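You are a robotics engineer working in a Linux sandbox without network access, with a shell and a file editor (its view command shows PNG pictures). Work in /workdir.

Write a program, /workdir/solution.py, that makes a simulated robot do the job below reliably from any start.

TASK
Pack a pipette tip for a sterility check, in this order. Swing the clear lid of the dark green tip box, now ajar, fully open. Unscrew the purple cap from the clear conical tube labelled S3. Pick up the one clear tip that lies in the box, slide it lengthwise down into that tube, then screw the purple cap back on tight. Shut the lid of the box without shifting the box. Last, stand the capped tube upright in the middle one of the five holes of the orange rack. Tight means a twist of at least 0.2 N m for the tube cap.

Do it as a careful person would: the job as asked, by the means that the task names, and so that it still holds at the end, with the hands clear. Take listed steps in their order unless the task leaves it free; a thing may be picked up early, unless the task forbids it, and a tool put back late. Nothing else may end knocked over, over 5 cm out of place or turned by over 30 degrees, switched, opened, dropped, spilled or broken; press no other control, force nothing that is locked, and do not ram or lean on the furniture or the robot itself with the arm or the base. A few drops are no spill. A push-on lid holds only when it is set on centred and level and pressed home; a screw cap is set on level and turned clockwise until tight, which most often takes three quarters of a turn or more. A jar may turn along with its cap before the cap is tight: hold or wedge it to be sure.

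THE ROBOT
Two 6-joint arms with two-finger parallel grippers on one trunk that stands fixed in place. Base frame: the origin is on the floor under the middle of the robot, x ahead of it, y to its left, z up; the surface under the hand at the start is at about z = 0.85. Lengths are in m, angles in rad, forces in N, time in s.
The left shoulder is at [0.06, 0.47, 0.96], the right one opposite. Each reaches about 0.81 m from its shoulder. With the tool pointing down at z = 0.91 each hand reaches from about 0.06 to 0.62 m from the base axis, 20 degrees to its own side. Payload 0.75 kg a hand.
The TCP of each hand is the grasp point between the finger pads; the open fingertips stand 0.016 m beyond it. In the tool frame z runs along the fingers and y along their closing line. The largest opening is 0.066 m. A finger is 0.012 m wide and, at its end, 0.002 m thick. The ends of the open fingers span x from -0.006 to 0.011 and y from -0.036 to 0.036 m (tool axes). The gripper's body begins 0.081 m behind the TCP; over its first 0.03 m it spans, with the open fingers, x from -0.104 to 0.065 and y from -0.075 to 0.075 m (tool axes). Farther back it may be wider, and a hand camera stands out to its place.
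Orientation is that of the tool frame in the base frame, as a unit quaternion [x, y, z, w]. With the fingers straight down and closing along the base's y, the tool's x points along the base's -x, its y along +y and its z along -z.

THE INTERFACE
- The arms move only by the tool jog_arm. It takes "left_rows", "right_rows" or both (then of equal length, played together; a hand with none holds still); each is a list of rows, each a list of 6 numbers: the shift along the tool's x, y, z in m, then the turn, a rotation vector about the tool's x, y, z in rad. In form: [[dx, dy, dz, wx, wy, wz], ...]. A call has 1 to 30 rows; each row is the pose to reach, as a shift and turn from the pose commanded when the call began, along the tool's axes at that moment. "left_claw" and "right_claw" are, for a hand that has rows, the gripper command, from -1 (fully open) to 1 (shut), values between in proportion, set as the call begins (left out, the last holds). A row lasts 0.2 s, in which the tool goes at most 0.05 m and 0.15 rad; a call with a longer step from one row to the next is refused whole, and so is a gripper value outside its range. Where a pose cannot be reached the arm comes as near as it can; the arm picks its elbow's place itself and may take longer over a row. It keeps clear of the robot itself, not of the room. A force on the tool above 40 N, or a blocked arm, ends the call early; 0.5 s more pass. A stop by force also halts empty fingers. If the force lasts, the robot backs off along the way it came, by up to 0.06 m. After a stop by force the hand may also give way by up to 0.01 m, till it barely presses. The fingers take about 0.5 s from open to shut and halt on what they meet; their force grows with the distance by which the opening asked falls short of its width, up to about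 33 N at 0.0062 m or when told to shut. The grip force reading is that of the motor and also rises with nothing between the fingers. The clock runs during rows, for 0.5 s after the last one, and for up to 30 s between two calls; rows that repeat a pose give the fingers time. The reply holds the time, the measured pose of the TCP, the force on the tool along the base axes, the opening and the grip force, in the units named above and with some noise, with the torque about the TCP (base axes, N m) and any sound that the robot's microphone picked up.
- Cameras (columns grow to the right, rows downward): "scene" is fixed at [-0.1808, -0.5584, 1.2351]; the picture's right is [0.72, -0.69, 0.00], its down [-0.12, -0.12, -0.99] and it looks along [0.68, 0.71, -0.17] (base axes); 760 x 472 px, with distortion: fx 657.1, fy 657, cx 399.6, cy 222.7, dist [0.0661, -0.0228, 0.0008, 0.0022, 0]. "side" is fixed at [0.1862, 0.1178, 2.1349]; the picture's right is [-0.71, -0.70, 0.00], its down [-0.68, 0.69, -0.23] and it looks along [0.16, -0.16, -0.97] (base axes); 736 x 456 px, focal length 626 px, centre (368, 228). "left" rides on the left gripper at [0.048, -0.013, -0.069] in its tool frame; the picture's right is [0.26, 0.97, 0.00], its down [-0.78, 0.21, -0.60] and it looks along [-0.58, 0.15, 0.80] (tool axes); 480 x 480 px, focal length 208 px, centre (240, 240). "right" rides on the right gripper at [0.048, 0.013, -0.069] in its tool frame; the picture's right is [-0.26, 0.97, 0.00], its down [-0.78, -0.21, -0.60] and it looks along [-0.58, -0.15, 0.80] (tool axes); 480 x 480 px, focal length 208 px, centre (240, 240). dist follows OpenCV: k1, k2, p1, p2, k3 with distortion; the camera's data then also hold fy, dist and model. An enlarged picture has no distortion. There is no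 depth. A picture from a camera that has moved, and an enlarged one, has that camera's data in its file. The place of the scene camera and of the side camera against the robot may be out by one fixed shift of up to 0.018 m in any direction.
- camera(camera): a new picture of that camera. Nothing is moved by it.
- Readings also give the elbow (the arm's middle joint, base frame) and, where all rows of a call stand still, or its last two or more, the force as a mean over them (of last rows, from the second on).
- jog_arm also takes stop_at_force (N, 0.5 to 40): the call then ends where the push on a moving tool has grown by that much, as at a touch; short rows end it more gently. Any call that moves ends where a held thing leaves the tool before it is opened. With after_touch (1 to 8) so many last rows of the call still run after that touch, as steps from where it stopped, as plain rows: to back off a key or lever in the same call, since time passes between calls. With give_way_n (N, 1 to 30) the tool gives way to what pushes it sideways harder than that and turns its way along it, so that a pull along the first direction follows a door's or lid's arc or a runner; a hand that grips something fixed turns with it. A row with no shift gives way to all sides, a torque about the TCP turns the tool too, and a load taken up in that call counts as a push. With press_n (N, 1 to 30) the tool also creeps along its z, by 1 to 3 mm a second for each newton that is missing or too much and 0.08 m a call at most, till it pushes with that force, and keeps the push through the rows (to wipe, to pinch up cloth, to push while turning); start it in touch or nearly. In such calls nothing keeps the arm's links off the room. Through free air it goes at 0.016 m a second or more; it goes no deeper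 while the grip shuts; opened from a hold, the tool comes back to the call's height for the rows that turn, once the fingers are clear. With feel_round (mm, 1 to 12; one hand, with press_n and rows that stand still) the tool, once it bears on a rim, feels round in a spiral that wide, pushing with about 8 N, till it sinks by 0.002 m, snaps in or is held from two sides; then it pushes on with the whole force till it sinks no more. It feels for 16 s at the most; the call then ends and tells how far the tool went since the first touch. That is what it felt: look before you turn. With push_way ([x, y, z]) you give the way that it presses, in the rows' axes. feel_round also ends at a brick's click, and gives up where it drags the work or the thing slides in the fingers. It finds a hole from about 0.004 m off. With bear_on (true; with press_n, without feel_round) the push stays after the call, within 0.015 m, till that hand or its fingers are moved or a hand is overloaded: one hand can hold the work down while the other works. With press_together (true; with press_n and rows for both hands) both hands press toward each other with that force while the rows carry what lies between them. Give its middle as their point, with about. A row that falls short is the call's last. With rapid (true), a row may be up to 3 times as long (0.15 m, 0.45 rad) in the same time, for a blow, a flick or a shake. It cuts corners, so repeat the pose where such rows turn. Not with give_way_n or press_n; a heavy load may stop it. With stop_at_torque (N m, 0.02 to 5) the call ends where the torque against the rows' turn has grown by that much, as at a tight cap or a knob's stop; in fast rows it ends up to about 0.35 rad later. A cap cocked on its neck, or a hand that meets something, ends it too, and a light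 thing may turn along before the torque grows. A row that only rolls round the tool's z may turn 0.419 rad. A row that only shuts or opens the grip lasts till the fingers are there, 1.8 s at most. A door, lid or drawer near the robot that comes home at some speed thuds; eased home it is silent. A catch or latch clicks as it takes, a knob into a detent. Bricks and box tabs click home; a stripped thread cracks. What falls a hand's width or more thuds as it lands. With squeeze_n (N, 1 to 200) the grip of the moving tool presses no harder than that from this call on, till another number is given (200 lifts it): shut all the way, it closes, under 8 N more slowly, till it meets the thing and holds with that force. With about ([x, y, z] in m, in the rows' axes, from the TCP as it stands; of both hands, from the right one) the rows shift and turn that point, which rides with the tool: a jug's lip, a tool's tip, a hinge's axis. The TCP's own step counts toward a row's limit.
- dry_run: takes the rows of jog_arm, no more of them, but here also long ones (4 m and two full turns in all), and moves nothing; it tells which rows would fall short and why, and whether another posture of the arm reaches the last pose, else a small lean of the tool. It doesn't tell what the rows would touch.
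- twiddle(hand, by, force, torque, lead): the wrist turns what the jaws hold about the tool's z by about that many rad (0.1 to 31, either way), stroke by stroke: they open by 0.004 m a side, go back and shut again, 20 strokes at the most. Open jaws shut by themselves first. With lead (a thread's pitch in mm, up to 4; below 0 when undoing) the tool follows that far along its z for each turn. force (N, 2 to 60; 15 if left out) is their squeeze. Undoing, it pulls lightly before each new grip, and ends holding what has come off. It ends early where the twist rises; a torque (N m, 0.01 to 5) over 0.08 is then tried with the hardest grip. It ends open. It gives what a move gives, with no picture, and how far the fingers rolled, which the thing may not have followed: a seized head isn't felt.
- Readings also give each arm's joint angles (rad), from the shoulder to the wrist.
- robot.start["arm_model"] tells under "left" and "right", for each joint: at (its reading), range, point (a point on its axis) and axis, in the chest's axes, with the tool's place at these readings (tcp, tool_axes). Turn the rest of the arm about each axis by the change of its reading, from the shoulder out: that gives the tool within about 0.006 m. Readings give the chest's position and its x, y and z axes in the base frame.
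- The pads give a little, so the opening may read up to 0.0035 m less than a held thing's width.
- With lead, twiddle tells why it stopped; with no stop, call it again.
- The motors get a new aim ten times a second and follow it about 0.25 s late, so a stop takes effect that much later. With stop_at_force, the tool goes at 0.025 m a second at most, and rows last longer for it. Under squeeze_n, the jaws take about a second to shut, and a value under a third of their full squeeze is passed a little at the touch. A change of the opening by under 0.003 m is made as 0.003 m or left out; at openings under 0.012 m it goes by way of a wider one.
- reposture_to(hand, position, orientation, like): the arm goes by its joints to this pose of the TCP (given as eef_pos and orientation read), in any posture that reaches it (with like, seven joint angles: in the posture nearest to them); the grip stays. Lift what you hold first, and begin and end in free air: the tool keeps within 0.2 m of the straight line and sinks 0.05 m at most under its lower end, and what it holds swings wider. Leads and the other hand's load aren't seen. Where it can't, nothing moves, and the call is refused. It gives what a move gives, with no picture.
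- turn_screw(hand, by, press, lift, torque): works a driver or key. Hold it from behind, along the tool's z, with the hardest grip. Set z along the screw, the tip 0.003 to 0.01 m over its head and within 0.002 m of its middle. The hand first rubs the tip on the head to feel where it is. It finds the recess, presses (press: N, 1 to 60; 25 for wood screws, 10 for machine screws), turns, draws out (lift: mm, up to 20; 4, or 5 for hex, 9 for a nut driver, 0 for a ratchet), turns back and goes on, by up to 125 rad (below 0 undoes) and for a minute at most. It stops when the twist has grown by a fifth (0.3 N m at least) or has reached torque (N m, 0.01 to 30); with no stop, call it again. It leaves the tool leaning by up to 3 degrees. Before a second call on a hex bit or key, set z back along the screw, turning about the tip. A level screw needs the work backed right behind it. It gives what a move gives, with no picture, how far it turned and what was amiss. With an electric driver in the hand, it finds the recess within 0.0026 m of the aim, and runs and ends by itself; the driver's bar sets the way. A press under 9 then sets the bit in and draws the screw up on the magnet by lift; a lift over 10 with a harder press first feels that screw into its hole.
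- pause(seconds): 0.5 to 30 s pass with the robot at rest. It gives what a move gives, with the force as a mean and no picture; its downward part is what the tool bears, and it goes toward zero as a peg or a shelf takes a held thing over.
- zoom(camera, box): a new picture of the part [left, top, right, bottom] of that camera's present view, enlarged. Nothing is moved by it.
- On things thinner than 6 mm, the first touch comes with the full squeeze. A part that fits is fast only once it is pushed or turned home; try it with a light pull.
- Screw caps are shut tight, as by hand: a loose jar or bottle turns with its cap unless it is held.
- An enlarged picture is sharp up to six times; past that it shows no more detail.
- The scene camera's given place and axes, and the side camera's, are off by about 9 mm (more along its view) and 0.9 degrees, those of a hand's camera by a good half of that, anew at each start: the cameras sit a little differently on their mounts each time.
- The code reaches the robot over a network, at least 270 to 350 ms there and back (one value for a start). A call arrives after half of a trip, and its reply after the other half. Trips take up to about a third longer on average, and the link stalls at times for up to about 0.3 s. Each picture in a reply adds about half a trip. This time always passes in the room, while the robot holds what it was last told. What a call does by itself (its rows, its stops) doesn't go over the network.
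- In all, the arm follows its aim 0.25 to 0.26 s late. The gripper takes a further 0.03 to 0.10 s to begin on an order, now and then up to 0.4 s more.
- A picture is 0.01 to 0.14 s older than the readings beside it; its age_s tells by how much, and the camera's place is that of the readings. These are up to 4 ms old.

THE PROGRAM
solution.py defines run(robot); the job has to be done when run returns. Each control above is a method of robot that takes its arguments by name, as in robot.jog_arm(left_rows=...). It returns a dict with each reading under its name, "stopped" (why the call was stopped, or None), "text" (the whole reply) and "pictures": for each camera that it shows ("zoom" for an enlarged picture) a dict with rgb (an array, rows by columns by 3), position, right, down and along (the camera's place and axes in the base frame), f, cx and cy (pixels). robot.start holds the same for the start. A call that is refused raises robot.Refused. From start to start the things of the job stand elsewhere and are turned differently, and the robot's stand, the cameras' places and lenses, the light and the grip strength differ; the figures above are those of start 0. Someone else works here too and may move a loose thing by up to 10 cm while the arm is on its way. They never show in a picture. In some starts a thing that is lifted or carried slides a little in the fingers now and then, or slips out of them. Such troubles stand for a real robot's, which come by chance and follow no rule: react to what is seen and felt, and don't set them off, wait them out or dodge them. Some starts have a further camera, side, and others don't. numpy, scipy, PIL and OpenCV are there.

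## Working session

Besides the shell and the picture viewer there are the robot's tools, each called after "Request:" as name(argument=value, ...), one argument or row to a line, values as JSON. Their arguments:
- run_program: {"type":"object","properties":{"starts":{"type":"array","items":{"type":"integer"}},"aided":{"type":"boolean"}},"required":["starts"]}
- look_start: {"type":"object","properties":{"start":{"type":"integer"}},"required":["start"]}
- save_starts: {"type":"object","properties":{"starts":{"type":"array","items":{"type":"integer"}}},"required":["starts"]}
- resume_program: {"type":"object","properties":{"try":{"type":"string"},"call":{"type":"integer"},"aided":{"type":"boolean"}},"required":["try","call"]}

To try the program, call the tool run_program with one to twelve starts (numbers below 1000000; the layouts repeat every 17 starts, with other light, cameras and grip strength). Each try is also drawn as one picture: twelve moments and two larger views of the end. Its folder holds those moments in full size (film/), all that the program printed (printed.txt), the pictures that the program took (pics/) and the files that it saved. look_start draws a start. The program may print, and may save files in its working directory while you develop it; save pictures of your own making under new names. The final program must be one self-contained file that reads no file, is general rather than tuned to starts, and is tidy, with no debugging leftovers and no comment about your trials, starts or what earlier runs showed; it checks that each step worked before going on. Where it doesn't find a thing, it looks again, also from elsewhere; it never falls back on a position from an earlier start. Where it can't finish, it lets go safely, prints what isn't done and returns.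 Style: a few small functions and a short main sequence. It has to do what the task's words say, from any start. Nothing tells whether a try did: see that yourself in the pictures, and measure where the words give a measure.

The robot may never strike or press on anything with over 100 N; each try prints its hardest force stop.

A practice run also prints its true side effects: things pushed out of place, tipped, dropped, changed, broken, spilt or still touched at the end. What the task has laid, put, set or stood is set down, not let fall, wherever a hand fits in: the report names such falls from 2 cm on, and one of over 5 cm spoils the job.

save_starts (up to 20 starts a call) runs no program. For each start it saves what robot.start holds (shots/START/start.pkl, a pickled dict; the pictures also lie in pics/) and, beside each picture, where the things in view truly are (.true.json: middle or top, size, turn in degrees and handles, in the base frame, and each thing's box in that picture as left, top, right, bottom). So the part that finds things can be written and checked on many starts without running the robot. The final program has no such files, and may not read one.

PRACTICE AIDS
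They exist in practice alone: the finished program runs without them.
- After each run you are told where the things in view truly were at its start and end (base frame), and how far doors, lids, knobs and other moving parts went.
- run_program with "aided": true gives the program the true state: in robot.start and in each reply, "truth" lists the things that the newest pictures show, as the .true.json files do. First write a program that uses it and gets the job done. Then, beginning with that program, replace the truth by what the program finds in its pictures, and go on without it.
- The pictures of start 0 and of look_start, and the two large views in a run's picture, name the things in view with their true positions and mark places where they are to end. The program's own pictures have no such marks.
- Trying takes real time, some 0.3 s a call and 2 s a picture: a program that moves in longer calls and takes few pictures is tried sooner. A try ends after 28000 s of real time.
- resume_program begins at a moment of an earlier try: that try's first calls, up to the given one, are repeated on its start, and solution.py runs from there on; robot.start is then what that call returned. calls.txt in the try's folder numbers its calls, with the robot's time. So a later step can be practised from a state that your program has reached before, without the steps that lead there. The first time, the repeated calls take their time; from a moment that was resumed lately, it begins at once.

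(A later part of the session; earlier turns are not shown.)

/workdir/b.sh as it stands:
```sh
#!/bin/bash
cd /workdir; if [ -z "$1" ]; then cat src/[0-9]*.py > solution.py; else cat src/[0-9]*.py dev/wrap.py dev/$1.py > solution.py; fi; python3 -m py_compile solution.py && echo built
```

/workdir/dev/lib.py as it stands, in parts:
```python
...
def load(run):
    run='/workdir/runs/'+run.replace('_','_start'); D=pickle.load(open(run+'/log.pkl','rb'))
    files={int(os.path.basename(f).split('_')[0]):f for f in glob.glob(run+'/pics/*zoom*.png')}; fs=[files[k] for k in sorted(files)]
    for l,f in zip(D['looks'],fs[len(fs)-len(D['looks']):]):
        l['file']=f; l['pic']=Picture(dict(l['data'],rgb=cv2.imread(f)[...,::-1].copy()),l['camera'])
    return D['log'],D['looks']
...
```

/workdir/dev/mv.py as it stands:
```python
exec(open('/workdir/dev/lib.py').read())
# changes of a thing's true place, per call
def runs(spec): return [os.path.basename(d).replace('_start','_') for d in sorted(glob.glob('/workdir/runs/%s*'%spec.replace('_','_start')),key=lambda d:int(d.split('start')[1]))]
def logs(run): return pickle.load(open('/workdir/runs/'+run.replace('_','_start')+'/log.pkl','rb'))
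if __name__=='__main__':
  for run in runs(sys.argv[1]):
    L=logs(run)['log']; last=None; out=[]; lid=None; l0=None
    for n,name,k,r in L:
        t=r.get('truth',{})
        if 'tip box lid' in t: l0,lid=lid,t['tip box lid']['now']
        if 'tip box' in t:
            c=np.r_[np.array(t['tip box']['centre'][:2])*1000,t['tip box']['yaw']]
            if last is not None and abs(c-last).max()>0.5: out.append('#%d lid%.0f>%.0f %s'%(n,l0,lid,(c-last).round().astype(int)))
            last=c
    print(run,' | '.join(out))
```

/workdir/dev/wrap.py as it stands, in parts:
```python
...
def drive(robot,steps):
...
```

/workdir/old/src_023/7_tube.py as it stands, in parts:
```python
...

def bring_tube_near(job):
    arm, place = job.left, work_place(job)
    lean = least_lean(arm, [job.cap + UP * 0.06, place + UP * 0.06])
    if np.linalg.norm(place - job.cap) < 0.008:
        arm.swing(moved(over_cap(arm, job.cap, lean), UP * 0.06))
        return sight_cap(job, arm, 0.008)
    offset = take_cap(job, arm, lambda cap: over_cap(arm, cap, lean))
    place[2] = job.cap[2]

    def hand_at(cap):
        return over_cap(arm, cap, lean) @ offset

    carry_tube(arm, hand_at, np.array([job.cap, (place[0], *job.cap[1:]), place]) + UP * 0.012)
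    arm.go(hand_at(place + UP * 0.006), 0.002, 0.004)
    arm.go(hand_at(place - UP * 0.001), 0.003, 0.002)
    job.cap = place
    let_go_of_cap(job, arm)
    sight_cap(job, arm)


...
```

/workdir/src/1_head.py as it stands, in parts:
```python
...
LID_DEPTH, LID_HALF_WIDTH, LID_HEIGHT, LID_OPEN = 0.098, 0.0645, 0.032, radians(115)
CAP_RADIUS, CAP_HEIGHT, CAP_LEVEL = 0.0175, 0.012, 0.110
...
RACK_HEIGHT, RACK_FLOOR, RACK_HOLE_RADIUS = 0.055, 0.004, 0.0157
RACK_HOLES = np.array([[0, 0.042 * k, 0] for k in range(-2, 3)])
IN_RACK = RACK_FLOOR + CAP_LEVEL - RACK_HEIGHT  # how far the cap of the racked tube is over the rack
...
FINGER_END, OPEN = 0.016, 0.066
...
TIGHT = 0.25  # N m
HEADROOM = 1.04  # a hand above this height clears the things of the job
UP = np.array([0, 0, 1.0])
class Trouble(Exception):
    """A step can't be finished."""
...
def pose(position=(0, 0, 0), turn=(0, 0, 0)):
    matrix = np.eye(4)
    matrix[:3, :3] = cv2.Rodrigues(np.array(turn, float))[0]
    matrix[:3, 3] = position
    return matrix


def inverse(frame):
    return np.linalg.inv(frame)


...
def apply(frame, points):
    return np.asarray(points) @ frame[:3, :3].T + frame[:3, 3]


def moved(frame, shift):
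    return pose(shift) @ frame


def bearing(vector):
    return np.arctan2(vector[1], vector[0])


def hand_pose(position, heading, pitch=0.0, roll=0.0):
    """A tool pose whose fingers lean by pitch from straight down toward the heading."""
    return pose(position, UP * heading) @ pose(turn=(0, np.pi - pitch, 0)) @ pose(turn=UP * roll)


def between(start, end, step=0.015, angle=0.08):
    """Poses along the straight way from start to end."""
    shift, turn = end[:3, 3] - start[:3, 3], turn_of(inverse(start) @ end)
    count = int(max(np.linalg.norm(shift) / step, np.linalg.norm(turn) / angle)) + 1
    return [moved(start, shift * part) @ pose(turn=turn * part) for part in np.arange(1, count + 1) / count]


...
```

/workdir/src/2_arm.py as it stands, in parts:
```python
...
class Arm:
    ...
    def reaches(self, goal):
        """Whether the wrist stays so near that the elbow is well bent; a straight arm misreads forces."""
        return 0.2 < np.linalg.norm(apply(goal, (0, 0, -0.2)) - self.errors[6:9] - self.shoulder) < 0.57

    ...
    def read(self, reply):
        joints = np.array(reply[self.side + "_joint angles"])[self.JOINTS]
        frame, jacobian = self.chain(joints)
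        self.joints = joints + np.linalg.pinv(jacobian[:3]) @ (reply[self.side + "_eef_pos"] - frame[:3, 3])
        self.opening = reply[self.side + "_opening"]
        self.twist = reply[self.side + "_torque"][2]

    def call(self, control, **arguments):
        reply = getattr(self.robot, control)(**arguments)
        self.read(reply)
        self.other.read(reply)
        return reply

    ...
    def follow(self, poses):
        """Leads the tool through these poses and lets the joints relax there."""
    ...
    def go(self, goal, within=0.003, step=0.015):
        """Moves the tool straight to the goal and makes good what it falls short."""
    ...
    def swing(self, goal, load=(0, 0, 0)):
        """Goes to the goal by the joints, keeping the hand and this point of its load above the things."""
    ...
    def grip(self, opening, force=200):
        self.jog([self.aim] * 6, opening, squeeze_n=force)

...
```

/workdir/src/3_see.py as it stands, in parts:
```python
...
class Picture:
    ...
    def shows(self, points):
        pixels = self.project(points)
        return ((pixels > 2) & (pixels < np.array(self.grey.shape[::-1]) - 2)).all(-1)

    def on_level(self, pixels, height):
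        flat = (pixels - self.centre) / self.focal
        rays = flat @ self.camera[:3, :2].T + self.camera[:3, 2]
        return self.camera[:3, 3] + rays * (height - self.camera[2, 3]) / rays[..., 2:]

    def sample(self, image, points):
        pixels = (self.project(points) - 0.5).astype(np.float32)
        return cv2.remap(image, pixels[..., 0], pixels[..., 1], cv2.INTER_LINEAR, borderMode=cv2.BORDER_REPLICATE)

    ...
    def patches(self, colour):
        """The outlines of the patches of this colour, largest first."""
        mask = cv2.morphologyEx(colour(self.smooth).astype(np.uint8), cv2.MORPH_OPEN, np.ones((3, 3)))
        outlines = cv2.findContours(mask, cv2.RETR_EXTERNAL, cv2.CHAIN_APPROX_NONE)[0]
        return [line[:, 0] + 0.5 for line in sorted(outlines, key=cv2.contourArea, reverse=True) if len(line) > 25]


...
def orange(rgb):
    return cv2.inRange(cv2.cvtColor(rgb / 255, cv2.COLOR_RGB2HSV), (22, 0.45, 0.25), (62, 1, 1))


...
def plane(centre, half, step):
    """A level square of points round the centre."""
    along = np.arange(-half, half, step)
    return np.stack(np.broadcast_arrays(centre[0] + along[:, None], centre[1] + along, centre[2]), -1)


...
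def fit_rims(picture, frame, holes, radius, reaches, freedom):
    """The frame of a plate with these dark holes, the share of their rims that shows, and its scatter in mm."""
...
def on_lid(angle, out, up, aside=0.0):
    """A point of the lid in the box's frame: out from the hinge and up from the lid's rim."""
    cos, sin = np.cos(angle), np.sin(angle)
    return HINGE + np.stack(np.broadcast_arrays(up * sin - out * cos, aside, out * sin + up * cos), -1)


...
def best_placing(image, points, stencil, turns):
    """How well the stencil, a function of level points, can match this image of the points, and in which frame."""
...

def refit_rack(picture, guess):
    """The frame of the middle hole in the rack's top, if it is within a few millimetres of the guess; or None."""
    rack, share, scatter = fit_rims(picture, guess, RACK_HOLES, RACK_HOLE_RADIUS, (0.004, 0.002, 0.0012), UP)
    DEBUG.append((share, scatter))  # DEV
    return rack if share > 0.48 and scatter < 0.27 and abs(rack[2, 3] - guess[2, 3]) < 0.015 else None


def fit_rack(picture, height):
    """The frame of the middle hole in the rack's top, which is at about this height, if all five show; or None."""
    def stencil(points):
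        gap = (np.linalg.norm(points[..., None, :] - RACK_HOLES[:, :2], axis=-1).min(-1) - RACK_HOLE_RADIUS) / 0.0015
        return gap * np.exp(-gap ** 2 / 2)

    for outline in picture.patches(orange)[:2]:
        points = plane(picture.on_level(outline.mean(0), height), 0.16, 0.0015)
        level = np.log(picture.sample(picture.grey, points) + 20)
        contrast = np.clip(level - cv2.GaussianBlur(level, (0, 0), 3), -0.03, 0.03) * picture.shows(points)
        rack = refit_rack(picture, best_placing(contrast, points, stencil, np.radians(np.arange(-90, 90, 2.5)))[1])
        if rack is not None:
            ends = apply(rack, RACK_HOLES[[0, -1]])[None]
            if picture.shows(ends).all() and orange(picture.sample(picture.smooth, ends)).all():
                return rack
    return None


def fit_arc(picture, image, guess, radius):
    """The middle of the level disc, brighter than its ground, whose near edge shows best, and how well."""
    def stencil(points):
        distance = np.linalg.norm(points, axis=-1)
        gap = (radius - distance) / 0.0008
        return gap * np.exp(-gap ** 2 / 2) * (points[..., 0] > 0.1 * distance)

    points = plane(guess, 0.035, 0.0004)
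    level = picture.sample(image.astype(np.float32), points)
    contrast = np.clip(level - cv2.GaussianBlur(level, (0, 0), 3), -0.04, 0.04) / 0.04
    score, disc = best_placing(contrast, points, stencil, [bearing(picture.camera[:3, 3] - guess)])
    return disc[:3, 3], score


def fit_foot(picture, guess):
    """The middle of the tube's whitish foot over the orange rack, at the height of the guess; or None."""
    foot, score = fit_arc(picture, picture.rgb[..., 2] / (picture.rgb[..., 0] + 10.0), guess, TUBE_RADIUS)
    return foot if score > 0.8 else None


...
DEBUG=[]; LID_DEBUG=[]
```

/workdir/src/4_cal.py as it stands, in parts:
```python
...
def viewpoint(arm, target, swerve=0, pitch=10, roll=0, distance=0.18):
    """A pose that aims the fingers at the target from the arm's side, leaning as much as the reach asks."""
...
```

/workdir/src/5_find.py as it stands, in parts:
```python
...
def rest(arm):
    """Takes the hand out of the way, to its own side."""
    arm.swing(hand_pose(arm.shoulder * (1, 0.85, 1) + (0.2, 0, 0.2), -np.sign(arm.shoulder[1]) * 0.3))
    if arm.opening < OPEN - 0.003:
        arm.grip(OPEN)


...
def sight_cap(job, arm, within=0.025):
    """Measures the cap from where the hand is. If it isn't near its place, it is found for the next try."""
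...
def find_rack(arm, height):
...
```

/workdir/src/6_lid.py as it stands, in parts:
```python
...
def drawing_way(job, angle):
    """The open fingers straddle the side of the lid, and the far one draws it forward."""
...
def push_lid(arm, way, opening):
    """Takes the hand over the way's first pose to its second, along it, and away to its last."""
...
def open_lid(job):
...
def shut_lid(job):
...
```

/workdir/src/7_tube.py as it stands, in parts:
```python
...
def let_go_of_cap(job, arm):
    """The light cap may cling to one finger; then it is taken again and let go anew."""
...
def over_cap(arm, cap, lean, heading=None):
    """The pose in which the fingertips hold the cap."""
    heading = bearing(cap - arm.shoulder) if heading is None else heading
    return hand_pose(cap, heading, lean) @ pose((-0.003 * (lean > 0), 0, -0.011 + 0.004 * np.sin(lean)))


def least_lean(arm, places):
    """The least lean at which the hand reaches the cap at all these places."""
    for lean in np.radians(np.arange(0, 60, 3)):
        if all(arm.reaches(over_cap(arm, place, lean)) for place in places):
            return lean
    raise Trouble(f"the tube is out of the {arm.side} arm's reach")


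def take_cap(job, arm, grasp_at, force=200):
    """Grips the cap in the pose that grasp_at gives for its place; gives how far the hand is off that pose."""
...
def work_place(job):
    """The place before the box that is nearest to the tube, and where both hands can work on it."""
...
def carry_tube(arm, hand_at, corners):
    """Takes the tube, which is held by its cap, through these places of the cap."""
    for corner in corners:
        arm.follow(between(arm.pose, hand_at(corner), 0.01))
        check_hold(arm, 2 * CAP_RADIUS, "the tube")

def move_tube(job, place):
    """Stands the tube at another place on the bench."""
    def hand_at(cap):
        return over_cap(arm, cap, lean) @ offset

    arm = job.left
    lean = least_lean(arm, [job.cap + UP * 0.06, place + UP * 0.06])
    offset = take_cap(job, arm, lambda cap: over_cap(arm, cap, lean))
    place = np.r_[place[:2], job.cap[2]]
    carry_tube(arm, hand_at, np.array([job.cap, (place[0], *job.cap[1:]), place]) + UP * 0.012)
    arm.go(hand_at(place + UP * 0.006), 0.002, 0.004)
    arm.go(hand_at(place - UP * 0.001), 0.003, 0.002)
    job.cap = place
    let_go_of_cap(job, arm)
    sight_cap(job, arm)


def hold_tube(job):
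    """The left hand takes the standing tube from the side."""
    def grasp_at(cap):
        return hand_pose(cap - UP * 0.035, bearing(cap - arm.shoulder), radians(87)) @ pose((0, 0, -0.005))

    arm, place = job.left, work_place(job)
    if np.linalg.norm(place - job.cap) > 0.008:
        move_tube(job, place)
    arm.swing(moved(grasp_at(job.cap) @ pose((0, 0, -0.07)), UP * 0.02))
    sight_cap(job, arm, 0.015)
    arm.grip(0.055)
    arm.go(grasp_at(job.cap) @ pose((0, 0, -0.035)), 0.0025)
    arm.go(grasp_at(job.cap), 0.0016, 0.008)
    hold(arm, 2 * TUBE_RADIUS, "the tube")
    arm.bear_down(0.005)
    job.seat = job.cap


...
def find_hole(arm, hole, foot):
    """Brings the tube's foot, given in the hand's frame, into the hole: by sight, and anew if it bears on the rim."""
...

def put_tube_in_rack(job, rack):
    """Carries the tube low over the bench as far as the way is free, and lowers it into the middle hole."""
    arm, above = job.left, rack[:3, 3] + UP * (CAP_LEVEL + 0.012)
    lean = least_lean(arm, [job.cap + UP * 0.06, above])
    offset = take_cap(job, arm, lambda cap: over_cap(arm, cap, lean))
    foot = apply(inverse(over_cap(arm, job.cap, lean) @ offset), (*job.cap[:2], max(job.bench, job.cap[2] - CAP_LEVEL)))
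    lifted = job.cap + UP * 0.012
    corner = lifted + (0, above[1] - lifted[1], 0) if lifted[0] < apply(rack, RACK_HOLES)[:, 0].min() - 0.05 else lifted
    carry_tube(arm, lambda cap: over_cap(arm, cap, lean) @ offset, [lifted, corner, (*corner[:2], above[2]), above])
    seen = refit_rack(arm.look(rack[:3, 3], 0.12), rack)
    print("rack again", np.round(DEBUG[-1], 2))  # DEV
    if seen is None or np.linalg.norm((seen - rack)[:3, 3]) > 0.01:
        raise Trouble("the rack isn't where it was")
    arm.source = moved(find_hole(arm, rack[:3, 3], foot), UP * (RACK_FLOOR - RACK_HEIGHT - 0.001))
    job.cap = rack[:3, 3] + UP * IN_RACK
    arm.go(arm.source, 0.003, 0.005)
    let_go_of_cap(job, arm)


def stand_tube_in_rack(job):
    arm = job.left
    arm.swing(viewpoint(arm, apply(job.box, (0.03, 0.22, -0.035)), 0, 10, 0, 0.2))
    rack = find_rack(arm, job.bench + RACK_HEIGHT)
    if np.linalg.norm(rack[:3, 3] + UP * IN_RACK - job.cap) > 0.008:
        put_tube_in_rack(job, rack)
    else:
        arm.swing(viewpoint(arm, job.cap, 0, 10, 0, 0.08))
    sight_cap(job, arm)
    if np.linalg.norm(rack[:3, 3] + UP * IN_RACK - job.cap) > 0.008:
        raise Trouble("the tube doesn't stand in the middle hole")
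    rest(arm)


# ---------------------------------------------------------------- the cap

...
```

```bash
cd /workdir && python3 - <<'E'
p='src/7_tube.py'; s=open(p).read()
s=s.replace('''    arm, place = job.left, work_place(job)
    if np.linalg.norm(place - job.cap) > 0.008:
        move_tube(job, place)
    arm.swing(moved(grasp_at''','''    arm = job.left
    bring_tube_near(job)
    arm.swing(moved(grasp_at''')
s=s.replace('''def hold_tube(job):''','''def bring_tube_near(job):
    arm, place = job.left, work_place(job)
    if np.linalg.norm(place - job.cap) > 0.008:
        return move_tube(job, place)
    arm.swing(moved(over_cap(arm, job.cap, least_lean(arm, [job.cap + UP * 0.06])), UP * 0.06))
    sight_cap(job, arm, 0.008)


def hold_tube(job):''')
a=s.index('def put_tube_in_rack'); b=s.index('# ---------------------------------------------------------------- the cap')
s=s[:a]+'''def put_tube_in_rack(job, rack):
    """Carries the tube low over the bench as far as the way is free, and lowers it into the middle hole."""
    arm, above = job.left, rack[:3, 3] + UP * (CAP_LEVEL + 0.012)
    way_is_free = job.cap[0] < apply(rack, RACK_HOLES)[:, 0].min() - 0.05
    corner = np.array([job.cap[0], above[1] if way_is_free else job.cap[1], job.cap[2] + 0.012])
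    if way_is_free and least_lean(arm, [job.cap + UP * 0.06]) > STEEPEST_VIEW:
        move_tube(job, corner)
    lean = least_lean(arm, [job.cap + UP * 0.06, above])
    offset = take_cap(job, arm, lambda cap: over_cap(arm, cap, lean))
    foot = apply(inverse(over_cap(arm, job.cap, lean) @ offset), (*job.cap[:2], max(job.bench, job.cap[2] - CAP_LEVEL)))
    corner[2] = job.cap[2] + 0.012
    carry_tube(arm, lambda cap: over_cap(arm, cap, lean) @ offset, [job.cap + UP * 0.012, corner, (*corner[:2], above[2]), above])
    arm.source = moved(find_hole(arm, rack[:3, 3], foot), UP * (RACK_FLOOR - RACK_HEIGHT - 0.001))
    job.cap = rack[:3, 3] + UP * IN_RACK
    arm.go(arm.source, 0.003, 0.005)
    let_go_of_cap(job, arm)
    sight_cap(job, arm)


def stand_tube_in_rack(job):
    arm = job.left
    for _ in range(3):
        arm.swing(viewpoint(arm, apply(job.box, (0.03, 0.22, -0.035)), distance=0.2))
        rack = find_rack(arm, job.bench + RACK_HEIGHT)
        print("rack", np.round(DEBUG[-1], 2), ((rack[:3, 3] + UP * IN_RACK - job.cap) * 1000).round(1))  # DEV
        if np.linalg.norm(rack[:3, 3] + UP * IN_RACK - job.cap) < 0.008:
            return rest(arm)
        put_tube_in_rack(job, rack)
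    raise Trouble("the tube doesn't stand in the middle hole")


'''+s[b:]
open(p,'w').write(s)
p='src/1_head.py'; s=open(p).read()
s=s.replace('''HEADROOM = 1.04''','''STEEPEST_VIEW = radians(28)  # a hand that leans more can't see the foot of the tube that it carries
HEADROOM = 1.04''').replace('STEEPEST_VIEW','MOST_LEAN')
open(p,'w').write(s)
p='src/7_tube.py'; s=open(p).read().replace('STEEPEST_VIEW','MOST_LEAN'); open(p,'w').write(s)
p='src/3_see.py'; s=open(p).read()
s=s.replace("return foot if score > 0.8 else None","return foot if score > 1.2 else None")
a=s.index('def refit_rack'); b=s.index('def fit_arc')
s=s[:a]+'''def fit_rack(picture, height):
    """The frame of the middle hole in the rack's top, which is at about this height, if all five show; or None."""
    def stencil(points):
        gap = (np.linalg.norm(points[..., None, :] - RACK_HOLES[:, :2], axis=-1).min(-1) - RACK_HOLE_RADIUS) / 0.0015
        return gap * np.exp(-gap ** 2 / 2)

    for outline in picture.patches(orange)[:2]:
        points = plane(picture.on_level(outline.mean(0), height), 0.16, 0.0015)
        level = np.log(picture.sample(picture.grey, points) + 20)
        contrast = np.clip(level - cv2.GaussianBlur(level, (0, 0), 3), -0.03, 0.03) * picture.shows(points)
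        guess = best_placing(contrast, points, stencil, np.radians(np.arange(-90, 90, 2.5)))[1]
        rack, share, scatter = fit_rims(picture, guess, RACK_HOLES, RACK_HOLE_RADIUS, (0.004, 0.002, 0.0012), UP)
        DEBUG.append((share, scatter))  # DEV
        ends = apply(rack, RACK_HOLES[[0, -1]])[None]
        if share > 0.48 and scatter < 0.27 and abs(rack[2, 3] - height) < 0.015:
            if picture.shows(ends).all() and orange(picture.sample(picture.smooth, ends)).all():
                return rack
    return None


'''+s[b:]
open(p,'w').write(s)
E
./b.sh x5; python3 - <<'E'
exec(open('/workdir/dev/lib.py').read())
exec(open('/workdir/dev/mv.py').read().split("if __name__")[0].split('\n',1)[1])
for spec in ('018','023'):
  for run in runs(spec):
    L,looks=load(run); out=[]
    for l in looks:
        if l['tag'][-1]=='spot' and 'find_rack' in l['tag']:
            DEBUG.clear(); r=fit_rack(l['pic'],l['job']['box'][2,3]-0.035); out.append('%d %s %s'%(l['n'],np.round(DEBUG,2).tolist(),None if r is None else apply(inverse(l['job']['box']),r[:3,3]).round(4)))
    if out: print(run,' | '.join(out))
E
```

```text
built
018_285 323 [[0.78, 0.1]] [ 0.0427  0.2599 -0.0368]
018_306 332 [[0.92, 0.09]] [ 0.0416  0.2556 -0.0348]
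018_401 336 [[0.99, 0.1]] [ 0.0336  0.2572 -0.0358]
018_402 481 [[0.97, 0.09]] [ 0.0347  0.2583 -0.0362]
018_403 338 [[0.75, 0.1]] [ 0.0413  0.2598 -0.0354]
018_404 350 [[0.99, 0.11]] [ 0.0382  0.26   -0.0371]
018_406 330 [[0.71, 0.12]] [ 0.0401  0.2593 -0.0352] | 363 [[0.69, 0.11]] [ 0.0401  0.2592 -0.035 ] | 394 [[0.72, 0.14]] [ 0.0401  0.2594 -0.0355] | 426 [[0.71, 0.12]] [ 0.0403  0.2592 -0.035 ] | 457 [[0.73, 0.12]] [ 0.0401  0.2593 -0.0351]
018_407 333 [[0.87, 0.09]] [ 0.036   0.2579 -0.0362]
018_409 334 [[0.8, 0.17]] [ 0.0443  0.2595 -0.0348]
023_201 335 [[0.9, 0.09]] [ 0.0413  0.2576 -0.034 ] | 411 [[0.95, 0.1]] [ 0.0418  0.2574 -0.034 ]
023_405 344 [[0.93, 0.08]] [ 0.0422  0.2586 -0.0338] | 426 [[0.88, 0.08]] [ 0.0456  0.257  -0.0338]
023_406 331 [[0.7, 0.12]] [ 0.0379  0.2587 -0.0354]
023_410 337 [[0.7, 0.09]] [ 0.0383  0.2574 -0.0357]
023_415 326 [[0.78, 0.09]] [ 0.0363  0.2567 -0.0351]
023_416 351 [[0.72, 0.1]] [ 0.0354  0.2565 -0.0351]
023_417 340 [[1.0, 0.08]] [ 0.0364  0.2567 -0.0359]
023_418 359 [[1.0, 0.13]] [ 0.0354  0.2565 -0.0355]
023_419 338 [[0.99, 0.09]] [ 0.0377  0.2582 -0.036 ]
023_420 330 [[0.78, 0.1]] [ 0.0382  0.257  -0.036 ]
023_421 341 [[0.85, 0.1]] [ 0.038   0.26   -0.0367]
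023_422 332 [[0.72, 0.09]] [ 0.0422  0.2574 -0.034 ] | 365 [[0.72, 0.08]] [ 0.042   0.2573 -0.0339] | 399 [[0.75, 0.09]] [ 0.042   0.2574 -0.0339]
```

```bash
cd /workdir && cat > dev/x9.py <<'E'
V=0
def raise_lid_from_behind(job, angle):
    opening,press,ease,step=[(0.004,(0,0,-0.01),(0,0,0.002),0.005),(0.004,(0.002,-0.004,-0.01),(0.001,-0.002,0.002),0.005),(0.004,(0.0005,-0.001,-0.007),(0,0,0.012),0.015),(0.03,(0.001,-0.002,-0.01),(0,0,0.012),0.015)][V]
    arm, touch = job.left, job.box @ hand_pose((-0.03+0.004*(V==3), 0.042, 0.007), radians(-80), radians(56)) @ pose((0, 0, -FINGER_END))
    arm.grip(opening)
    arm.swing(moved(touch, UP * 0.035))
    arm.go(moved(touch, UP * 0.008), 0.002, 0.008)
    mark('pre')
    arm.follow(between(arm.pose, moved(touch, press), 0.003))
    arm.call('pause',seconds=1); mark('press')
    push_lid(job.right, *drawing_way(job, angle))
    mark('draw')
    arm.follow(between(moved(arm.pose, ease), moved(arm.pose, np.r_[ease[:2],0.03]), step))
    mark('release')
    rest(arm)
def pressing_way(job, angle):
    angles = np.linspace(angle, 0, 10)
    lead = np.interp(np.degrees(angles), (0, 20, 60, 90), ([0.002,0.002,0.004,0.004][V], 0.007, 0.016, 0.021))
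    sweep = on_lid(angles, 0.085, LID_HEIGHT + lead, np.interp(angles, (0, 0.7), [(-0.035, -0.05),(-0.048,-0.048)][V%2]))
    entry = on_lid(angle, 0.085, LID_HEIGHT + lead[0] + 0.015, -0.05)
    for heading, pitch in np.radians([(65, 60), (62, 65), (60, 70), (55, 72)]):
        way = [job.box @ hand_pose(point, heading, pitch) @ pose((-0.003, 0, -FINGER_END))
               for point in (entry + UP * 0.03, entry, *sweep, sweep[-1] + UP * 0.05)]
        if all(job.right.reaches(step) for step in way):
            break
    return way, 0
M=[]
def mark(name,angle=None):
    t=JOB.left.robot.truth['tip box']; M.append((V,name,t['centre'][:2],t['yaw'],JOB.box.copy(),angle)); pickle.dump(M,open('marks.pkl','wb'))
_lal=look_at_lid
def look_at_lid(job):
    a=_lal(job); mark('look',np.degrees(a)); return a
def cycles(job):
    global V
    first=int(job.robot.start['left_eef_pos'][0]*1e4)
    for k in range(4):
        V=(first+k)%4
        open_lid(job); shut_lid(job)
def run(robot): drive(robot,[survey,cycles])
E
./b.sh x9
```

```text
built
```

Request:
run_program(
  starts=[423,424,426,428,431,433,435,439],
  aided=true,
)

```text
start 423: the program ran to its end; ended at 884 s after 467 calls; force stops 0; side effects: none; picture: runs/024_start423/film.png
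truly, at the start (base frame, m): tip box lid middle [0.437, -0.2, 0.972], turned to 29.8 degrees (shut 0.0, open 115.0); sample tube middle [0.279, -0.025, 0.906], turned -41.0 degrees; fresh pipette tip middle [0.399, -0.244, 0.943], turned 8.0 degrees; tip box middle [0.42, -0.2, 0.895], turned -90.0 degrees; tube cap middle [0.279, -0.025, 0.96], turned -41.0 degrees; pipette plunger middle [0.59, -0.5, 1.096], slid to -0.0 (shut 0.0, open 0.014); dispensing stand middle [0.41, 0.675, 0.98], turned -90.0 degrees; hand pipette middle [0.59, -0.5, 0.985], turned -90.0 degrees; sample pot cap middle [0.569, -0.146, 0.901], turned -90.0 degrees; sample pot middle [0.569, -0.146, 0.877], turned -90.0 degrees
truly, at the end (base frame, m): tip box lid middle [0.555, -0.224, 0.963], turned to 115.0 degrees (shut 0.0, open 115.0); sample tube middle [0.279, -0.025, 0.906], turned -41.0 degrees; fresh pipette tip middle [0.434, -0.242, 0.943], turned -8.0 degrees; pipette plunger middle [0.59, -0.5, 1.096], slid to -0.0 (shut 0.0, open 0.014); hand pipette middle [0.59, -0.5, 0.985], turned -90.0 degrees; tip box middle [0.465, -0.208, 0.895], turned -100.0 degrees; dispensing stand middle [0.41, 0.675, 0.98], turned -90.0 degrees; pipette stand middle [0.59, -0.5, 0.959], turned -90.0 degrees; tube cap middle [0.279, -0.025, 0.96], turned -41.0 degrees
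truly, parts that move: tip box lid turns from 0 (shut) to 115 (open) degrees: 29.8 at the start, 13.1 to 115 on the way, 115 at the end; pipette plunger slides from 0 (shut) to 14 (open) mm: -0 at the start, -0 to -0 on the way, -0 at the end; tip drawer slides from 0 (shut) to 380 (open) mm: 0 at the start, 0 to 0 on the way, 0 at the end
box again [ 0.1  0.3 -0.2]
=71 cycles: the lid doesn't shut
cycles: the lid doesn't shut
cycles: the lid doesn't shut
cycles: the left arm can't reach that far
cycles: the left arm can't reach that far
GAVE UP cycles

start 424: the program ran to its end; ended at 1101 s after 568 calls; force stops 0; side effects: none; picture: runs/024_start424/film.png
truly, at the start (base frame, m): tip box lid middle [0.437, -0.15, 0.972], turned to 29.8 degrees (shut 0.0, open 115.0); sample tube middle [0.356, -0.022, 0.906], turned 73.0 degrees; fresh pipette tip middle [0.399, -0.194, 0.943], turned 8.0 degrees; tube rack hole 3 top [0.463, 0.11, 0.854], turned -90.0 degrees; tube cap middle [0.356, -0.022, 0.96], turned 73.0 degrees; tip box middle [0.42, -0.15, 0.895], turned -90.0 degrees; pipette plunger middle [0.59, -0.45, 1.096], slid to -0.0 (shut 0.0, open 0.014); dispensing stand middle [0.41, 0.725, 0.98], turned -90.0 degrees; sample pot cap middle [0.569, -0.096, 0.901], turned -90.0 degrees; hand pipette middle [0.59, -0.45, 0.985], turned -90.0 degrees; sample pot middle [0.569, -0.096, 0.877], turned -90.0 degrees
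truly, at the end (base frame, m): tip box lid middle [0.449, -0.143, 0.961], turned to 12.9 degrees (shut 0.0, open 115.0); sample tube middle [0.357, -0.024, 0.906], turned 73.0 degrees; fresh pipette tip middle [0.411, -0.175, 0.951], turned 27.0 degrees; tube rack hole 3 top [0.463, 0.11, 0.854], turned -90.0 degrees; pipette plunger middle [0.59, -0.45, 1.096], slid to -0.0 (shut 0.0, open 0.014); hand pipette middle [0.59, -0.45, 0.985], turned -90.0 degrees; tip box middle [0.444, -0.142, 0.895], turned -104.0 degrees; pipette stand middle [0.59, -0.45, 0.959], turned -90.0 degrees; tube cap middle [0.357, -0.024, 0.96], turned 73.0 degrees
truly, parts that move: tip box lid turns from 0 (shut) to 115 (open) degrees: 29.8 at the start, 12.9 to 115 on the way, 12.9 at the end; pipette plunger slides from 0 (shut) to 14 (open) mm: -0 at the start, -0 to -0 on the way, -0 at the end
box again [-0. -0. -0.]
=71 cycles: row 1 steps farther than a row can; nothing moved
cycles: the lid doesn't shut
cycles: the lid doesn't shut
cycles: the lid doesn't shut
cycles: the lid doesn't shut
GAVE UP cycles

start 426: the program ran to its end; ended at 914 s after 473 calls; force stops 0; side effects: tip box was pushed out of place; picture: runs/024_start426/film.png
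truly, at the start (base frame, m): tip box lid middle [0.487, -0.15, 0.972], turned to 29.8 degrees (shut 0.0, open 115.0); sample tube middle [0.325, -0.061, 0.906], turned 27.0 degrees; fresh pipette tip middle [0.449, -0.194, 0.943], turned 8.0 degrees; tube rack hole 3 top [0.513, 0.11, 0.854], turned -90.0 degrees; tube cap middle [0.325, -0.061, 0.96], turned 27.0 degrees; tip box middle [0.47, -0.15, 0.895], turned -90.0 degrees; pipette plunger middle [0.64, -0.45, 1.096], slid to -0.0 (shut 0.0, open 0.014); hand pipette middle [0.64, -0.45, 0.985], turned -90.0 degrees; dispensing stand middle [0.46, 0.725, 0.98], turned -90.0 degrees; sample pot cap middle [0.619, -0.096, 0.901], turned -90.0 degrees
truly, at the end (base frame, m): tip box lid middle [0.615, -0.169, 0.963], turned to 115.0 degrees (shut 0.0, open 115.0); sample tube middle [0.325, -0.06, 0.906], turned 28.0 degrees; fresh pipette tip middle [0.494, -0.188, 0.943], turned -9.0 degrees; pipette plunger middle [0.64, -0.45, 1.096], slid to -0.0 (shut 0.0, open 0.014); tube cap middle [0.325, -0.06, 0.96], turned 28.0 degrees; hand pipette middle [0.64, -0.45, 0.985], turned -90.0 degrees
truly, parts that move: tip box lid turns from 0 (shut) to 115 (open) degrees: 29.8 at the start, 13.1 to 115 on the way, 115 at the end; pipette plunger slides from 0 (shut) to 14 (open) mm: -0 at the start, -0 to -0 on the way, -0 at the end; tip drawer slides from 0 (shut) to 380 (open) mm: 0 at the start, 0 to 0 on the way, 0 at the end
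box again [-0.1  0.1  0.2]
=68 cycles: the lid doesn't shut
cycles: the lid doesn't shut
cycles: the lid doesn't shut
cycles: the left arm can't reach that far
cycles: the left arm can't reach that far
GAVE UP cycles

start 428: the program ran to its end; ended at 1119 s after 580 calls; force stops 0; side effects: none; picture: runs/024_start428/film.png
truly, at the start (base frame, m): tip box lid middle [0.437, -0.2, 0.972], turned to 29.8 degrees (shut 0.0, open 115.0); sample tube middle [0.306, -0.045, 0.906], turned 123.0 degrees; fresh pipette tip middle [0.399, -0.244, 0.943], turned 8.0 degrees; tube rack hole 3 top [0.463, 0.06, 0.854], turned -90.0 degrees; tube cap middle [0.306, -0.045, 0.96], turned 123.0 degrees; tip box middle [0.42, -0.2, 0.895], turned -90.0 degrees; dispensing stand middle [0.41, 0.675, 0.98], turned -90.0 degrees; sample pot cap middle [0.569, -0.146, 0.901], turned -90.0 degrees; sample pot middle [0.569, -0.146, 0.877], turned -90.0 degrees; hand pipette middle [0.59, -0.5, 0.985], turned -90.0 degrees; glass vial middle [0.62, -0.061, 0.943], turned -77.0 degrees; tube rack middle [0.463, 0.06, 0.877], turned -90.0 degrees; glass vial middle [0.62, -0.045, 0.943], turned -64.0 degrees; carboy cap middle [0.705, 0.667, 1.034], turned -90.0 degrees; glass vial middle [0.62, -0.029, 0.943], turned -101.0 degrees
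truly, at the end (base frame, m): tip box lid middle [0.558, -0.215, 0.963], turned to 115.0 degrees (shut 0.0, open 115.0); sample tube middle [0.306, -0.045, 0.906], turned 123.0 degrees; fresh pipette tip middle [0.436, -0.224, 0.943], turned -14.0 degrees; tube rack hole 3 top [0.463, 0.06, 0.854], turned -90.0 degrees; pipette plunger middle [0.59, -0.5, 1.096], slid to -0.0 (shut 0.0, open 0.014); hand pipette middle [0.59, -0.5, 0.985], turned -90.0 degrees; tip box middle [0.468, -0.193, 0.895], turned -104.0 degrees; tube cap middle [0.306, -0.045, 0.96], turned 123.0 degrees; dispensing stand middle [0.41, 0.675, 0.98], turned -90.0 degrees; pipette stand middle [0.59, -0.5, 0.959], turned -90.0 degrees
truly, parts that move: tip box lid turns from 0 (shut) to 115 (open) degrees: 29.8 at the start, 12.8 to 115 on the way, 115 at the end; tip drawer slides from 0 (shut) to 380 (open) mm: 0 at the start, 0 to 0 on the way, 0 at the end; pipette plunger slides from 0 (shut) to 14 (open) mm: -0 at the start, -0 to -0 on the way, -0 at the end
box again [ 0.3 -0.6 -0.3]
=86 cycles: the lid doesn't shut
cycles: the lid doesn't shut
cycles: the lid doesn't shut
cycles: the lid doesn't shut
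cycles: the left arm can't reach that far
GAVE UP cycles

start 431: the program ran to its end; ended at 634 s after 345 calls; force stops 0; side effects: none; picture: runs/024_start431/film.png
truly, at the start (base frame, m): tip box lid middle [0.437, -0.15, 0.972], turned to 29.8 degrees (shut 0.0, open 115.0); sample tube middle [0.274, -0.096, 0.906], turned 168.0 degrees; fresh pipette tip middle [0.399, -0.194, 0.943], turned 8.0 degrees; tube rack hole 3 top [0.463, 0.11, 0.854], turned -90.0 degrees; tube cap middle [0.274, -0.096, 0.96], turned 168.0 degrees; tip box middle [0.42, -0.15, 0.895], turned -90.0 degrees; dispensing stand middle [0.41, 0.725, 0.98], turned -90.0 degrees; pipette plunger middle [0.59, -0.45, 1.096], slid to -0.0 (shut 0.0, open 0.014); sample pot cap middle [0.569, -0.096, 0.901], turned -90.0 degrees; hand pipette middle [0.59, -0.45, 0.985], turned -90.0 degrees; sample pot middle [0.569, -0.096, 0.877], turned -90.0 degrees
truly, at the end (base frame, m): tip box lid middle [0.451, -0.148, 0.961], turned to 13.4 degrees (shut 0.0, open 115.0); sample tube middle [0.271, -0.091, 0.906], turned 177.0 degrees; fresh pipette tip middle [0.417, -0.187, 0.95], turned 56.0 degrees; tube rack hole 3 top [0.463, 0.11, 0.854], turned -90.0 degrees; pipette plunger middle [0.59, -0.45, 1.096], slid to -0.0 (shut 0.0, open 0.014); tube cap middle [0.271, -0.091, 0.96], turned 177.0 degrees; hand pipette middle [0.59, -0.45, 0.985], turned -90.0 degrees; tip box middle [0.446, -0.147, 0.895], turned -96.0 degrees; pipette stand middle [0.59, -0.45, 0.959], turned -90.0 degrees
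truly, parts that move: tip box lid turns from 0 (shut) to 115 (open) degrees: 29.8 at the start, 13.3 to 115 on the way, 13.4 at the end; pipette plunger slides from 0 (shut) to 14 (open) mm: -0 at the start, -0 to -0 on the way, -0 at the end
box again [-0.2 -0.6 -0. ]
=74 cycles: the lid doesn't shut
cycles: something is in the way of the right hand
cycles: the lid doesn't shut
cycles: something is in the way of the right hand
cycles: something is in the way of the right hand
GAVE UP cycles

start 433: the program ran to its end; ended at 1252 s after 640 calls; force stops 0; side effects: tip box was pushed out of place; picture: runs/024_start433/film.png
truly, at the start (base frame, m): tip box lid middle [0.437, -0.15, 0.972], turned to 29.8 degrees (shut 0.0, open 115.0); sample tube middle [0.37, 0.057, 0.906], turned -26.0 degrees; fresh pipette tip middle [0.399, -0.194, 0.943], turned 8.0 degrees; tube rack hole 3 top [0.463, 0.11, 0.854], turned -90.0 degrees; tube cap middle [0.37, 0.057, 0.96], turned -26.0 degrees; tip box middle [0.42, -0.15, 0.895], turned -90.0 degrees; dispensing stand middle [0.41, 0.725, 0.98], turned -90.0 degrees; sample pot cap middle [0.569, -0.096, 0.901], turned -90.0 degrees; tube rack middle [0.463, 0.11, 0.877], turned -90.0 degrees; sample pot middle [0.569, -0.096, 0.877], turned -90.0 degrees; glass vial middle [0.62, -0.011, 0.943], turned -77.0 degrees; glass vial middle [0.62, 0.005, 0.943], turned -64.0 degrees; glass vial middle [0.62, 0.021, 0.943], turned -101.0 degrees
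truly, at the end (base frame, m): tip box lid middle [0.486, -0.161, 0.96], turned to 12.7 degrees (shut 0.0, open 115.0); sample tube middle [0.37, 0.057, 0.906], turned -26.0 degrees; fresh pipette tip middle [0.448, -0.193, 0.951], turned 30.0 degrees; tube rack hole 3 top [0.463, 0.11, 0.854], turned -90.0 degrees; pipette plunger middle [0.59, -0.45, 1.096], slid to -0.0 (shut 0.0, open 0.014); hand pipette middle [0.59, -0.45, 0.985], turned -90.0 degrees; tube cap middle [0.37, 0.057, 0.96], turned -26.0 degrees; tip box middle [0.48, -0.16, 0.895], turned -103.0 degrees; pipette stand middle [0.59, -0.45, 0.959], turned -90.0 degrees
truly, parts that move: tip box lid turns from 0 (shut) to 115 (open) degrees: 29.8 at the start, 12.7 to 115 on the way, 12.7 at the end; pipette plunger slides from 0 (shut) to 14 (open) mm: -0 at the start, -0 to -0 on the way, -0 at the end; tip drawer slides from 0 (shut) to 380 (open) mm: 0 at the start, 0 to 0 on the way, 0 at the end
box again [ 0.1 -0.1  0.5]
=63 cycles: the lid doesn't shut
cycles: the lid doesn't shut
cycles: the lid doesn't shut
cycles: the lid doesn't shut
cycles: the lid doesn't shut
GAVE UP cycles

start 435: the program ran to its end; ended at 1233 s after 634 calls; force stops 0; side effects: tip box was pushed out of place; picture: runs/024_start435/film.png
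truly, at the start (base frame, m): tip box lid middle [0.437, -0.15, 0.972], turned to 29.8 degrees (shut 0.0, open 115.0); sample tube middle [0.36, 0.036, 0.906], turned 13.0 degrees; fresh pipette tip middle [0.399, -0.194, 0.943], turned 8.0 degrees; tube cap middle [0.36, 0.036, 0.96], turned 13.0 degrees; tip box middle [0.42, -0.15, 0.895], turned -90.0 degrees; tube rack middle [0.463, 0.11, 0.877], turned -90.0 degrees; sample pot cap middle [0.569, -0.096, 0.901], turned -90.0 degrees; pipette plunger middle [0.59, -0.45, 1.096], slid to -0.0 (shut 0.0, open 0.014); glass vial middle [0.62, 0.086, 0.943], turned -99.0 degrees; glass vial middle [0.62, 0.102, 0.943], turned -86.0 degrees; glass vial middle [0.62, 0.07, 0.943], turned -62.0 degrees; glass vial middle [0.62, 0.118, 0.943], turned -73.0 degrees; glass vial middle [0.62, 0.054, 0.943], turned -75.0 degrees; glass vial middle [0.62, 0.135, 0.943], turned -110.0 degrees; glass vial middle [0.62, 0.037, 0.943], turned -88.0 degrees; glass vial middle [0.62, 0.021, 0.943], turned -101.0 degrees
truly, at the end (base frame, m): tip box lid middle [0.478, -0.158, 0.96], turned to 12.7 degrees (shut 0.0, open 115.0); sample tube middle [0.36, 0.036, 0.906], turned 13.0 degrees; fresh pipette tip middle [0.439, -0.188, 0.951], turned 27.0 degrees; tube rack hole 3 top [0.463, 0.11, 0.854], turned -90.0 degrees; pipette plunger middle [0.59, -0.45, 1.096], slid to -0.0 (shut 0.0, open 0.014); hand pipette middle [0.59, -0.45, 0.985], turned -90.0 degrees; tip box middle [0.472, -0.156, 0.895], turned -105.0 degrees; tube cap middle [0.36, 0.036, 0.96], turned 13.0 degrees; pipette stand middle [0.59, -0.45, 0.959], turned -90.0 degrees
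truly, parts that move: tip box lid turns from 0 (shut) to 115 (open) degrees: 29.8 at the start, 12.6 to 115 on the way, 12.7 at the end; pipette plunger slides from 0 (shut) to 14 (open) mm: -0 at the start, -0 to -0 on the way, -0 at the end; tip drawer slides from 0 (shut) to 380 (open) mm: 0 at the start, 0 to 0 on the way, 0 at the end
box again [-0.  -0.1 -0. ]
=70 cycles: the lid doesn't shut
cycles: the lid doesn't shut
cycles: the lid doesn't shut
cycles: the lid doesn't shut
cycles: the lid doesn't shut
GAVE UP cycles

start 439: the program ran to its end; ended at 634 s after 351 calls; force stops 0; side effects: none; picture: runs/024_start439/film.png
truly, at the start (base frame, m): tip box lid middle [0.537, -0.05, 0.972], turned to 29.8 degrees (shut 0.0, open 115.0); sample tube middle [0.397, 0.027, 0.906], turned 141.0 degrees; fresh pipette tip middle [0.499, -0.094, 0.943], turned 8.0 degrees; tube rack hole 3 top [0.563, 0.21, 0.854], turned -90.0 degrees; tube cap middle [0.397, 0.027, 0.96], turned 141.0 degrees; tip box middle [0.52, -0.05, 0.895], turned -90.0 degrees; tube rack middle [0.563, 0.21, 0.877], turned -90.0 degrees
truly, at the end (base frame, m): tip box lid middle [0.56, -0.044, 0.961], turned to 13.5 degrees (shut 0.0, open 115.0); sample tube middle [0.398, 0.027, 0.906], turned 141.0 degrees; fresh pipette tip middle [0.527, -0.084, 0.95], turned 36.0 degrees; tube rack hole 3 top [0.563, 0.21, 0.854], turned -90.0 degrees; pipette plunger middle [0.69, -0.35, 1.096], slid to -0.0 (shut 0.0, open 0.014); tube cap middle [0.398, 0.027, 0.96], turned 141.0 degrees; tube rack middle [0.563, 0.21, 0.877], turned -90.0 degrees; hand pipette middle [0.69, -0.35, 0.985], turned -90.0 degrees
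truly, parts that move: tip box lid turns from 0 (shut) to 115 (open) degrees: 29.8 at the start, 13.5 to 115 on the way, 13.5 at the end; pipette plunger slides from 0 (shut) to 14 (open) mm: -0 at the start, -0 to -0 on the way, -0 at the end
box again [0.3 0.2 0.1]
=65 cycles: the lid doesn't shut
cycles: the lid doesn't shut
cycles: the right arm can't reach that far
cycles: the right arm can't reach that far
cycles: the right arm can't reach that far
GAVE UP cycles
```

```bash
cd /workdir && cat > dev/t32.py <<'E'
exec(open('/workdir/dev/lib.py').read())
from collections import defaultdict
R=defaultdict(list)
for d in sorted(glob.glob('/workdir/runs/%s_*'%sys.argv[1])):
    M=pickle.load(open(d+'/marks.pkl','rb')); lastlook=None
    for a,b in zip(M,M[1:]):
        V,name,c,yaw,box,ang=b
        if name in('press','draw','release'): R[V,name].append(np.r_[np.subtract(c,a[2])*1000,yaw-a[3]])
        if a[1]=='look': lastlook=a
        if name=='look' and lastlook is not None:
            g=inverse(lastlook[4])@box; v=np.r_[g[:2,3]*1000,np.degrees(bearing(g[:,0]))]
            kind='hold+draw' if a[1]=='release' else 'shut' if 40<lastlook[5]<75 and ang<5 else 'open' if lastlook[5]<40 and ang>100 else None
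            if kind: R[V,'~'+kind].append(v)
for k in sorted(R,key=lambda k:(k[1],k[0])):
    v=np.array(R[k]); print(k,len(v),'mean',v.mean(0).round(1),'sd',v.std(0).round(1),'max',np.linalg.norm(v[:,:2],axis=1).max().round(1))
E
python3 dev/t32.py 024; python3 - <<'E'
exec(open('/workdir/dev/mv.py').read().split("if __name__")[0])
for run in ('024_431','024_424','024_426','024_439'):
    L=logs(run)['log']; last=None; out=[]
    for n,name,k,r in L:
        t=r.get('truth',{})
        if name=='refused': out.append('refused at %d'%n)
        if 'tube cap' in t:
            c=np.array(t['tube cap']['centre'])*1000
            if last is not None and abs(c-last).max()>0.5: out.append('#%d %s %s lid %s'%(n,'L' if 'left_rows' in k or k.get('hand')=='left' else 'R',(c-last).round().astype(int),t.get('tip box lid',{}).get('now')))
            last=c
    print(run,' | '.join(out[:8]))
E
```

```text
(0, 'draw') 2 mean [-0.5  0.5  0. ] sd [0.5 0.5 0. ] max 1.4
(1, 'draw') 8 mean [-0.4  0.3 -0.8] sd [0.7 0.4 0.7] max 2.0
(2, 'draw') 11 mean [-2.3  0.7 -1.1] sd [1.6 0.4 0.7] max 5.1
(3, 'draw') 8 mean [-0.6 -0.3 -0.4] sd [0.5 0.4 0.5] max 1.4
(0, 'press') 2 mean [-1.  2.  0.] sd [0. 0. 0.] max 2.2
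(1, 'press') 8 mean [-0.3  0.5 -0.2] sd [0.4 0.7 0.4] max 2.2
(2, 'press') 11 mean [-0.3  1.3 -0.6] sd [0.4 0.9 0.5] max 2.2
(3, 'press') 8 mean [0. 0. 0.] sd [0. 0. 0.] max 0.0
(0, 'release') 2 mean [-0.5  1.   0. ] sd [0.5 0.  0. ] max 1.4
(1, 'release') 8 mean [0.3 0.1 0. ] sd [0.4 0.3 0. ] max 1.0
(2, 'release') 10 mean [-0.2  0.4 -0.1] sd [0.4 0.5 0.3] max 1.4
(3, 'release') 8 mean [0.1 0.  0. ] sd [0.3 0.  0. ] max 1.0
(0, '~hold+draw') 2 mean [-2.6  2.9 -0.6] sd [0.4 0.7 0. ] max 4.6
(1, '~hold+draw') 8 mean [-0.6  0.9 -1. ] sd [0.6 0.5 0.4] max 2.7
(2, '~hold+draw') 10 mean [-2.9  2.5 -1.6] sd [1.  1.2 0.5] max 5.3
(3, '~hold+draw') 8 mean [-0.4 -0.3 -0.4] sd [0.4 0.2 0.2] max 1.4
(0, '~open') 2 mean [ 5.4 -0.1  0. ] sd [3.9 0.  0.2] max 9.4
(1, '~open') 8 mean [10.   0.1 -0.1] sd [5.3 0.6 0.2] max 14.3
(2, '~open') 10 mean [9.2 0.3 0.3] sd [5.8 0.5 0.4] max 15.6
(3, '~open') 9 mean [12.2  0.4 -0.2] sd [6.4 0.5 0.2] max 17.9
024_431 #185 R [26  1  0] lid 14.3 | #186 R [ 0 -1  0] lid 14.3 | #187 R [-30  -6   1] lid 14.3 | #188 R [0 5 0] lid 14.3 | #189 R [ 1  2 -1] lid 14.3 | #320 R [23 -3  0] lid 13.5 | #322 R [-29   8   1] lid 13.5 | #323 R [ 4 -2  0] lid 13.5
024_424 #98 L [ 2 -2  1] lid 115.0 | #99 L [-1  1  0] lid 115.0 | #100 L [1 0 0] lid 115.0 | #101 L [-1  1 -1] lid 115.0 | #104 L [ 0 -1  0] lid 115.0 | #105 L [0 1 0] lid 115.0 | #106 L [1 0 1] lid 115.0 | #107 L [ 0 -3 -1] lid 115.0
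024_426 #180 R [8 0 1] lid 13.9 | #181 R [ 1 -1  0] lid 13.9 | #182 R [1 0 0] lid 13.9 | #183 R [-1  0  0] lid 13.9 | #184 R [ 0 -1  0] lid 13.9 | #185 R [-9  3 -1] lid 68.0
024_439 #181 R [4 0 1] lid 13.9 | #182 R [1 0 0] lid 13.9 | #183 R [ 1 -1  0] lid 13.9 | #184 R [-5  1 -1] lid 68.9
```

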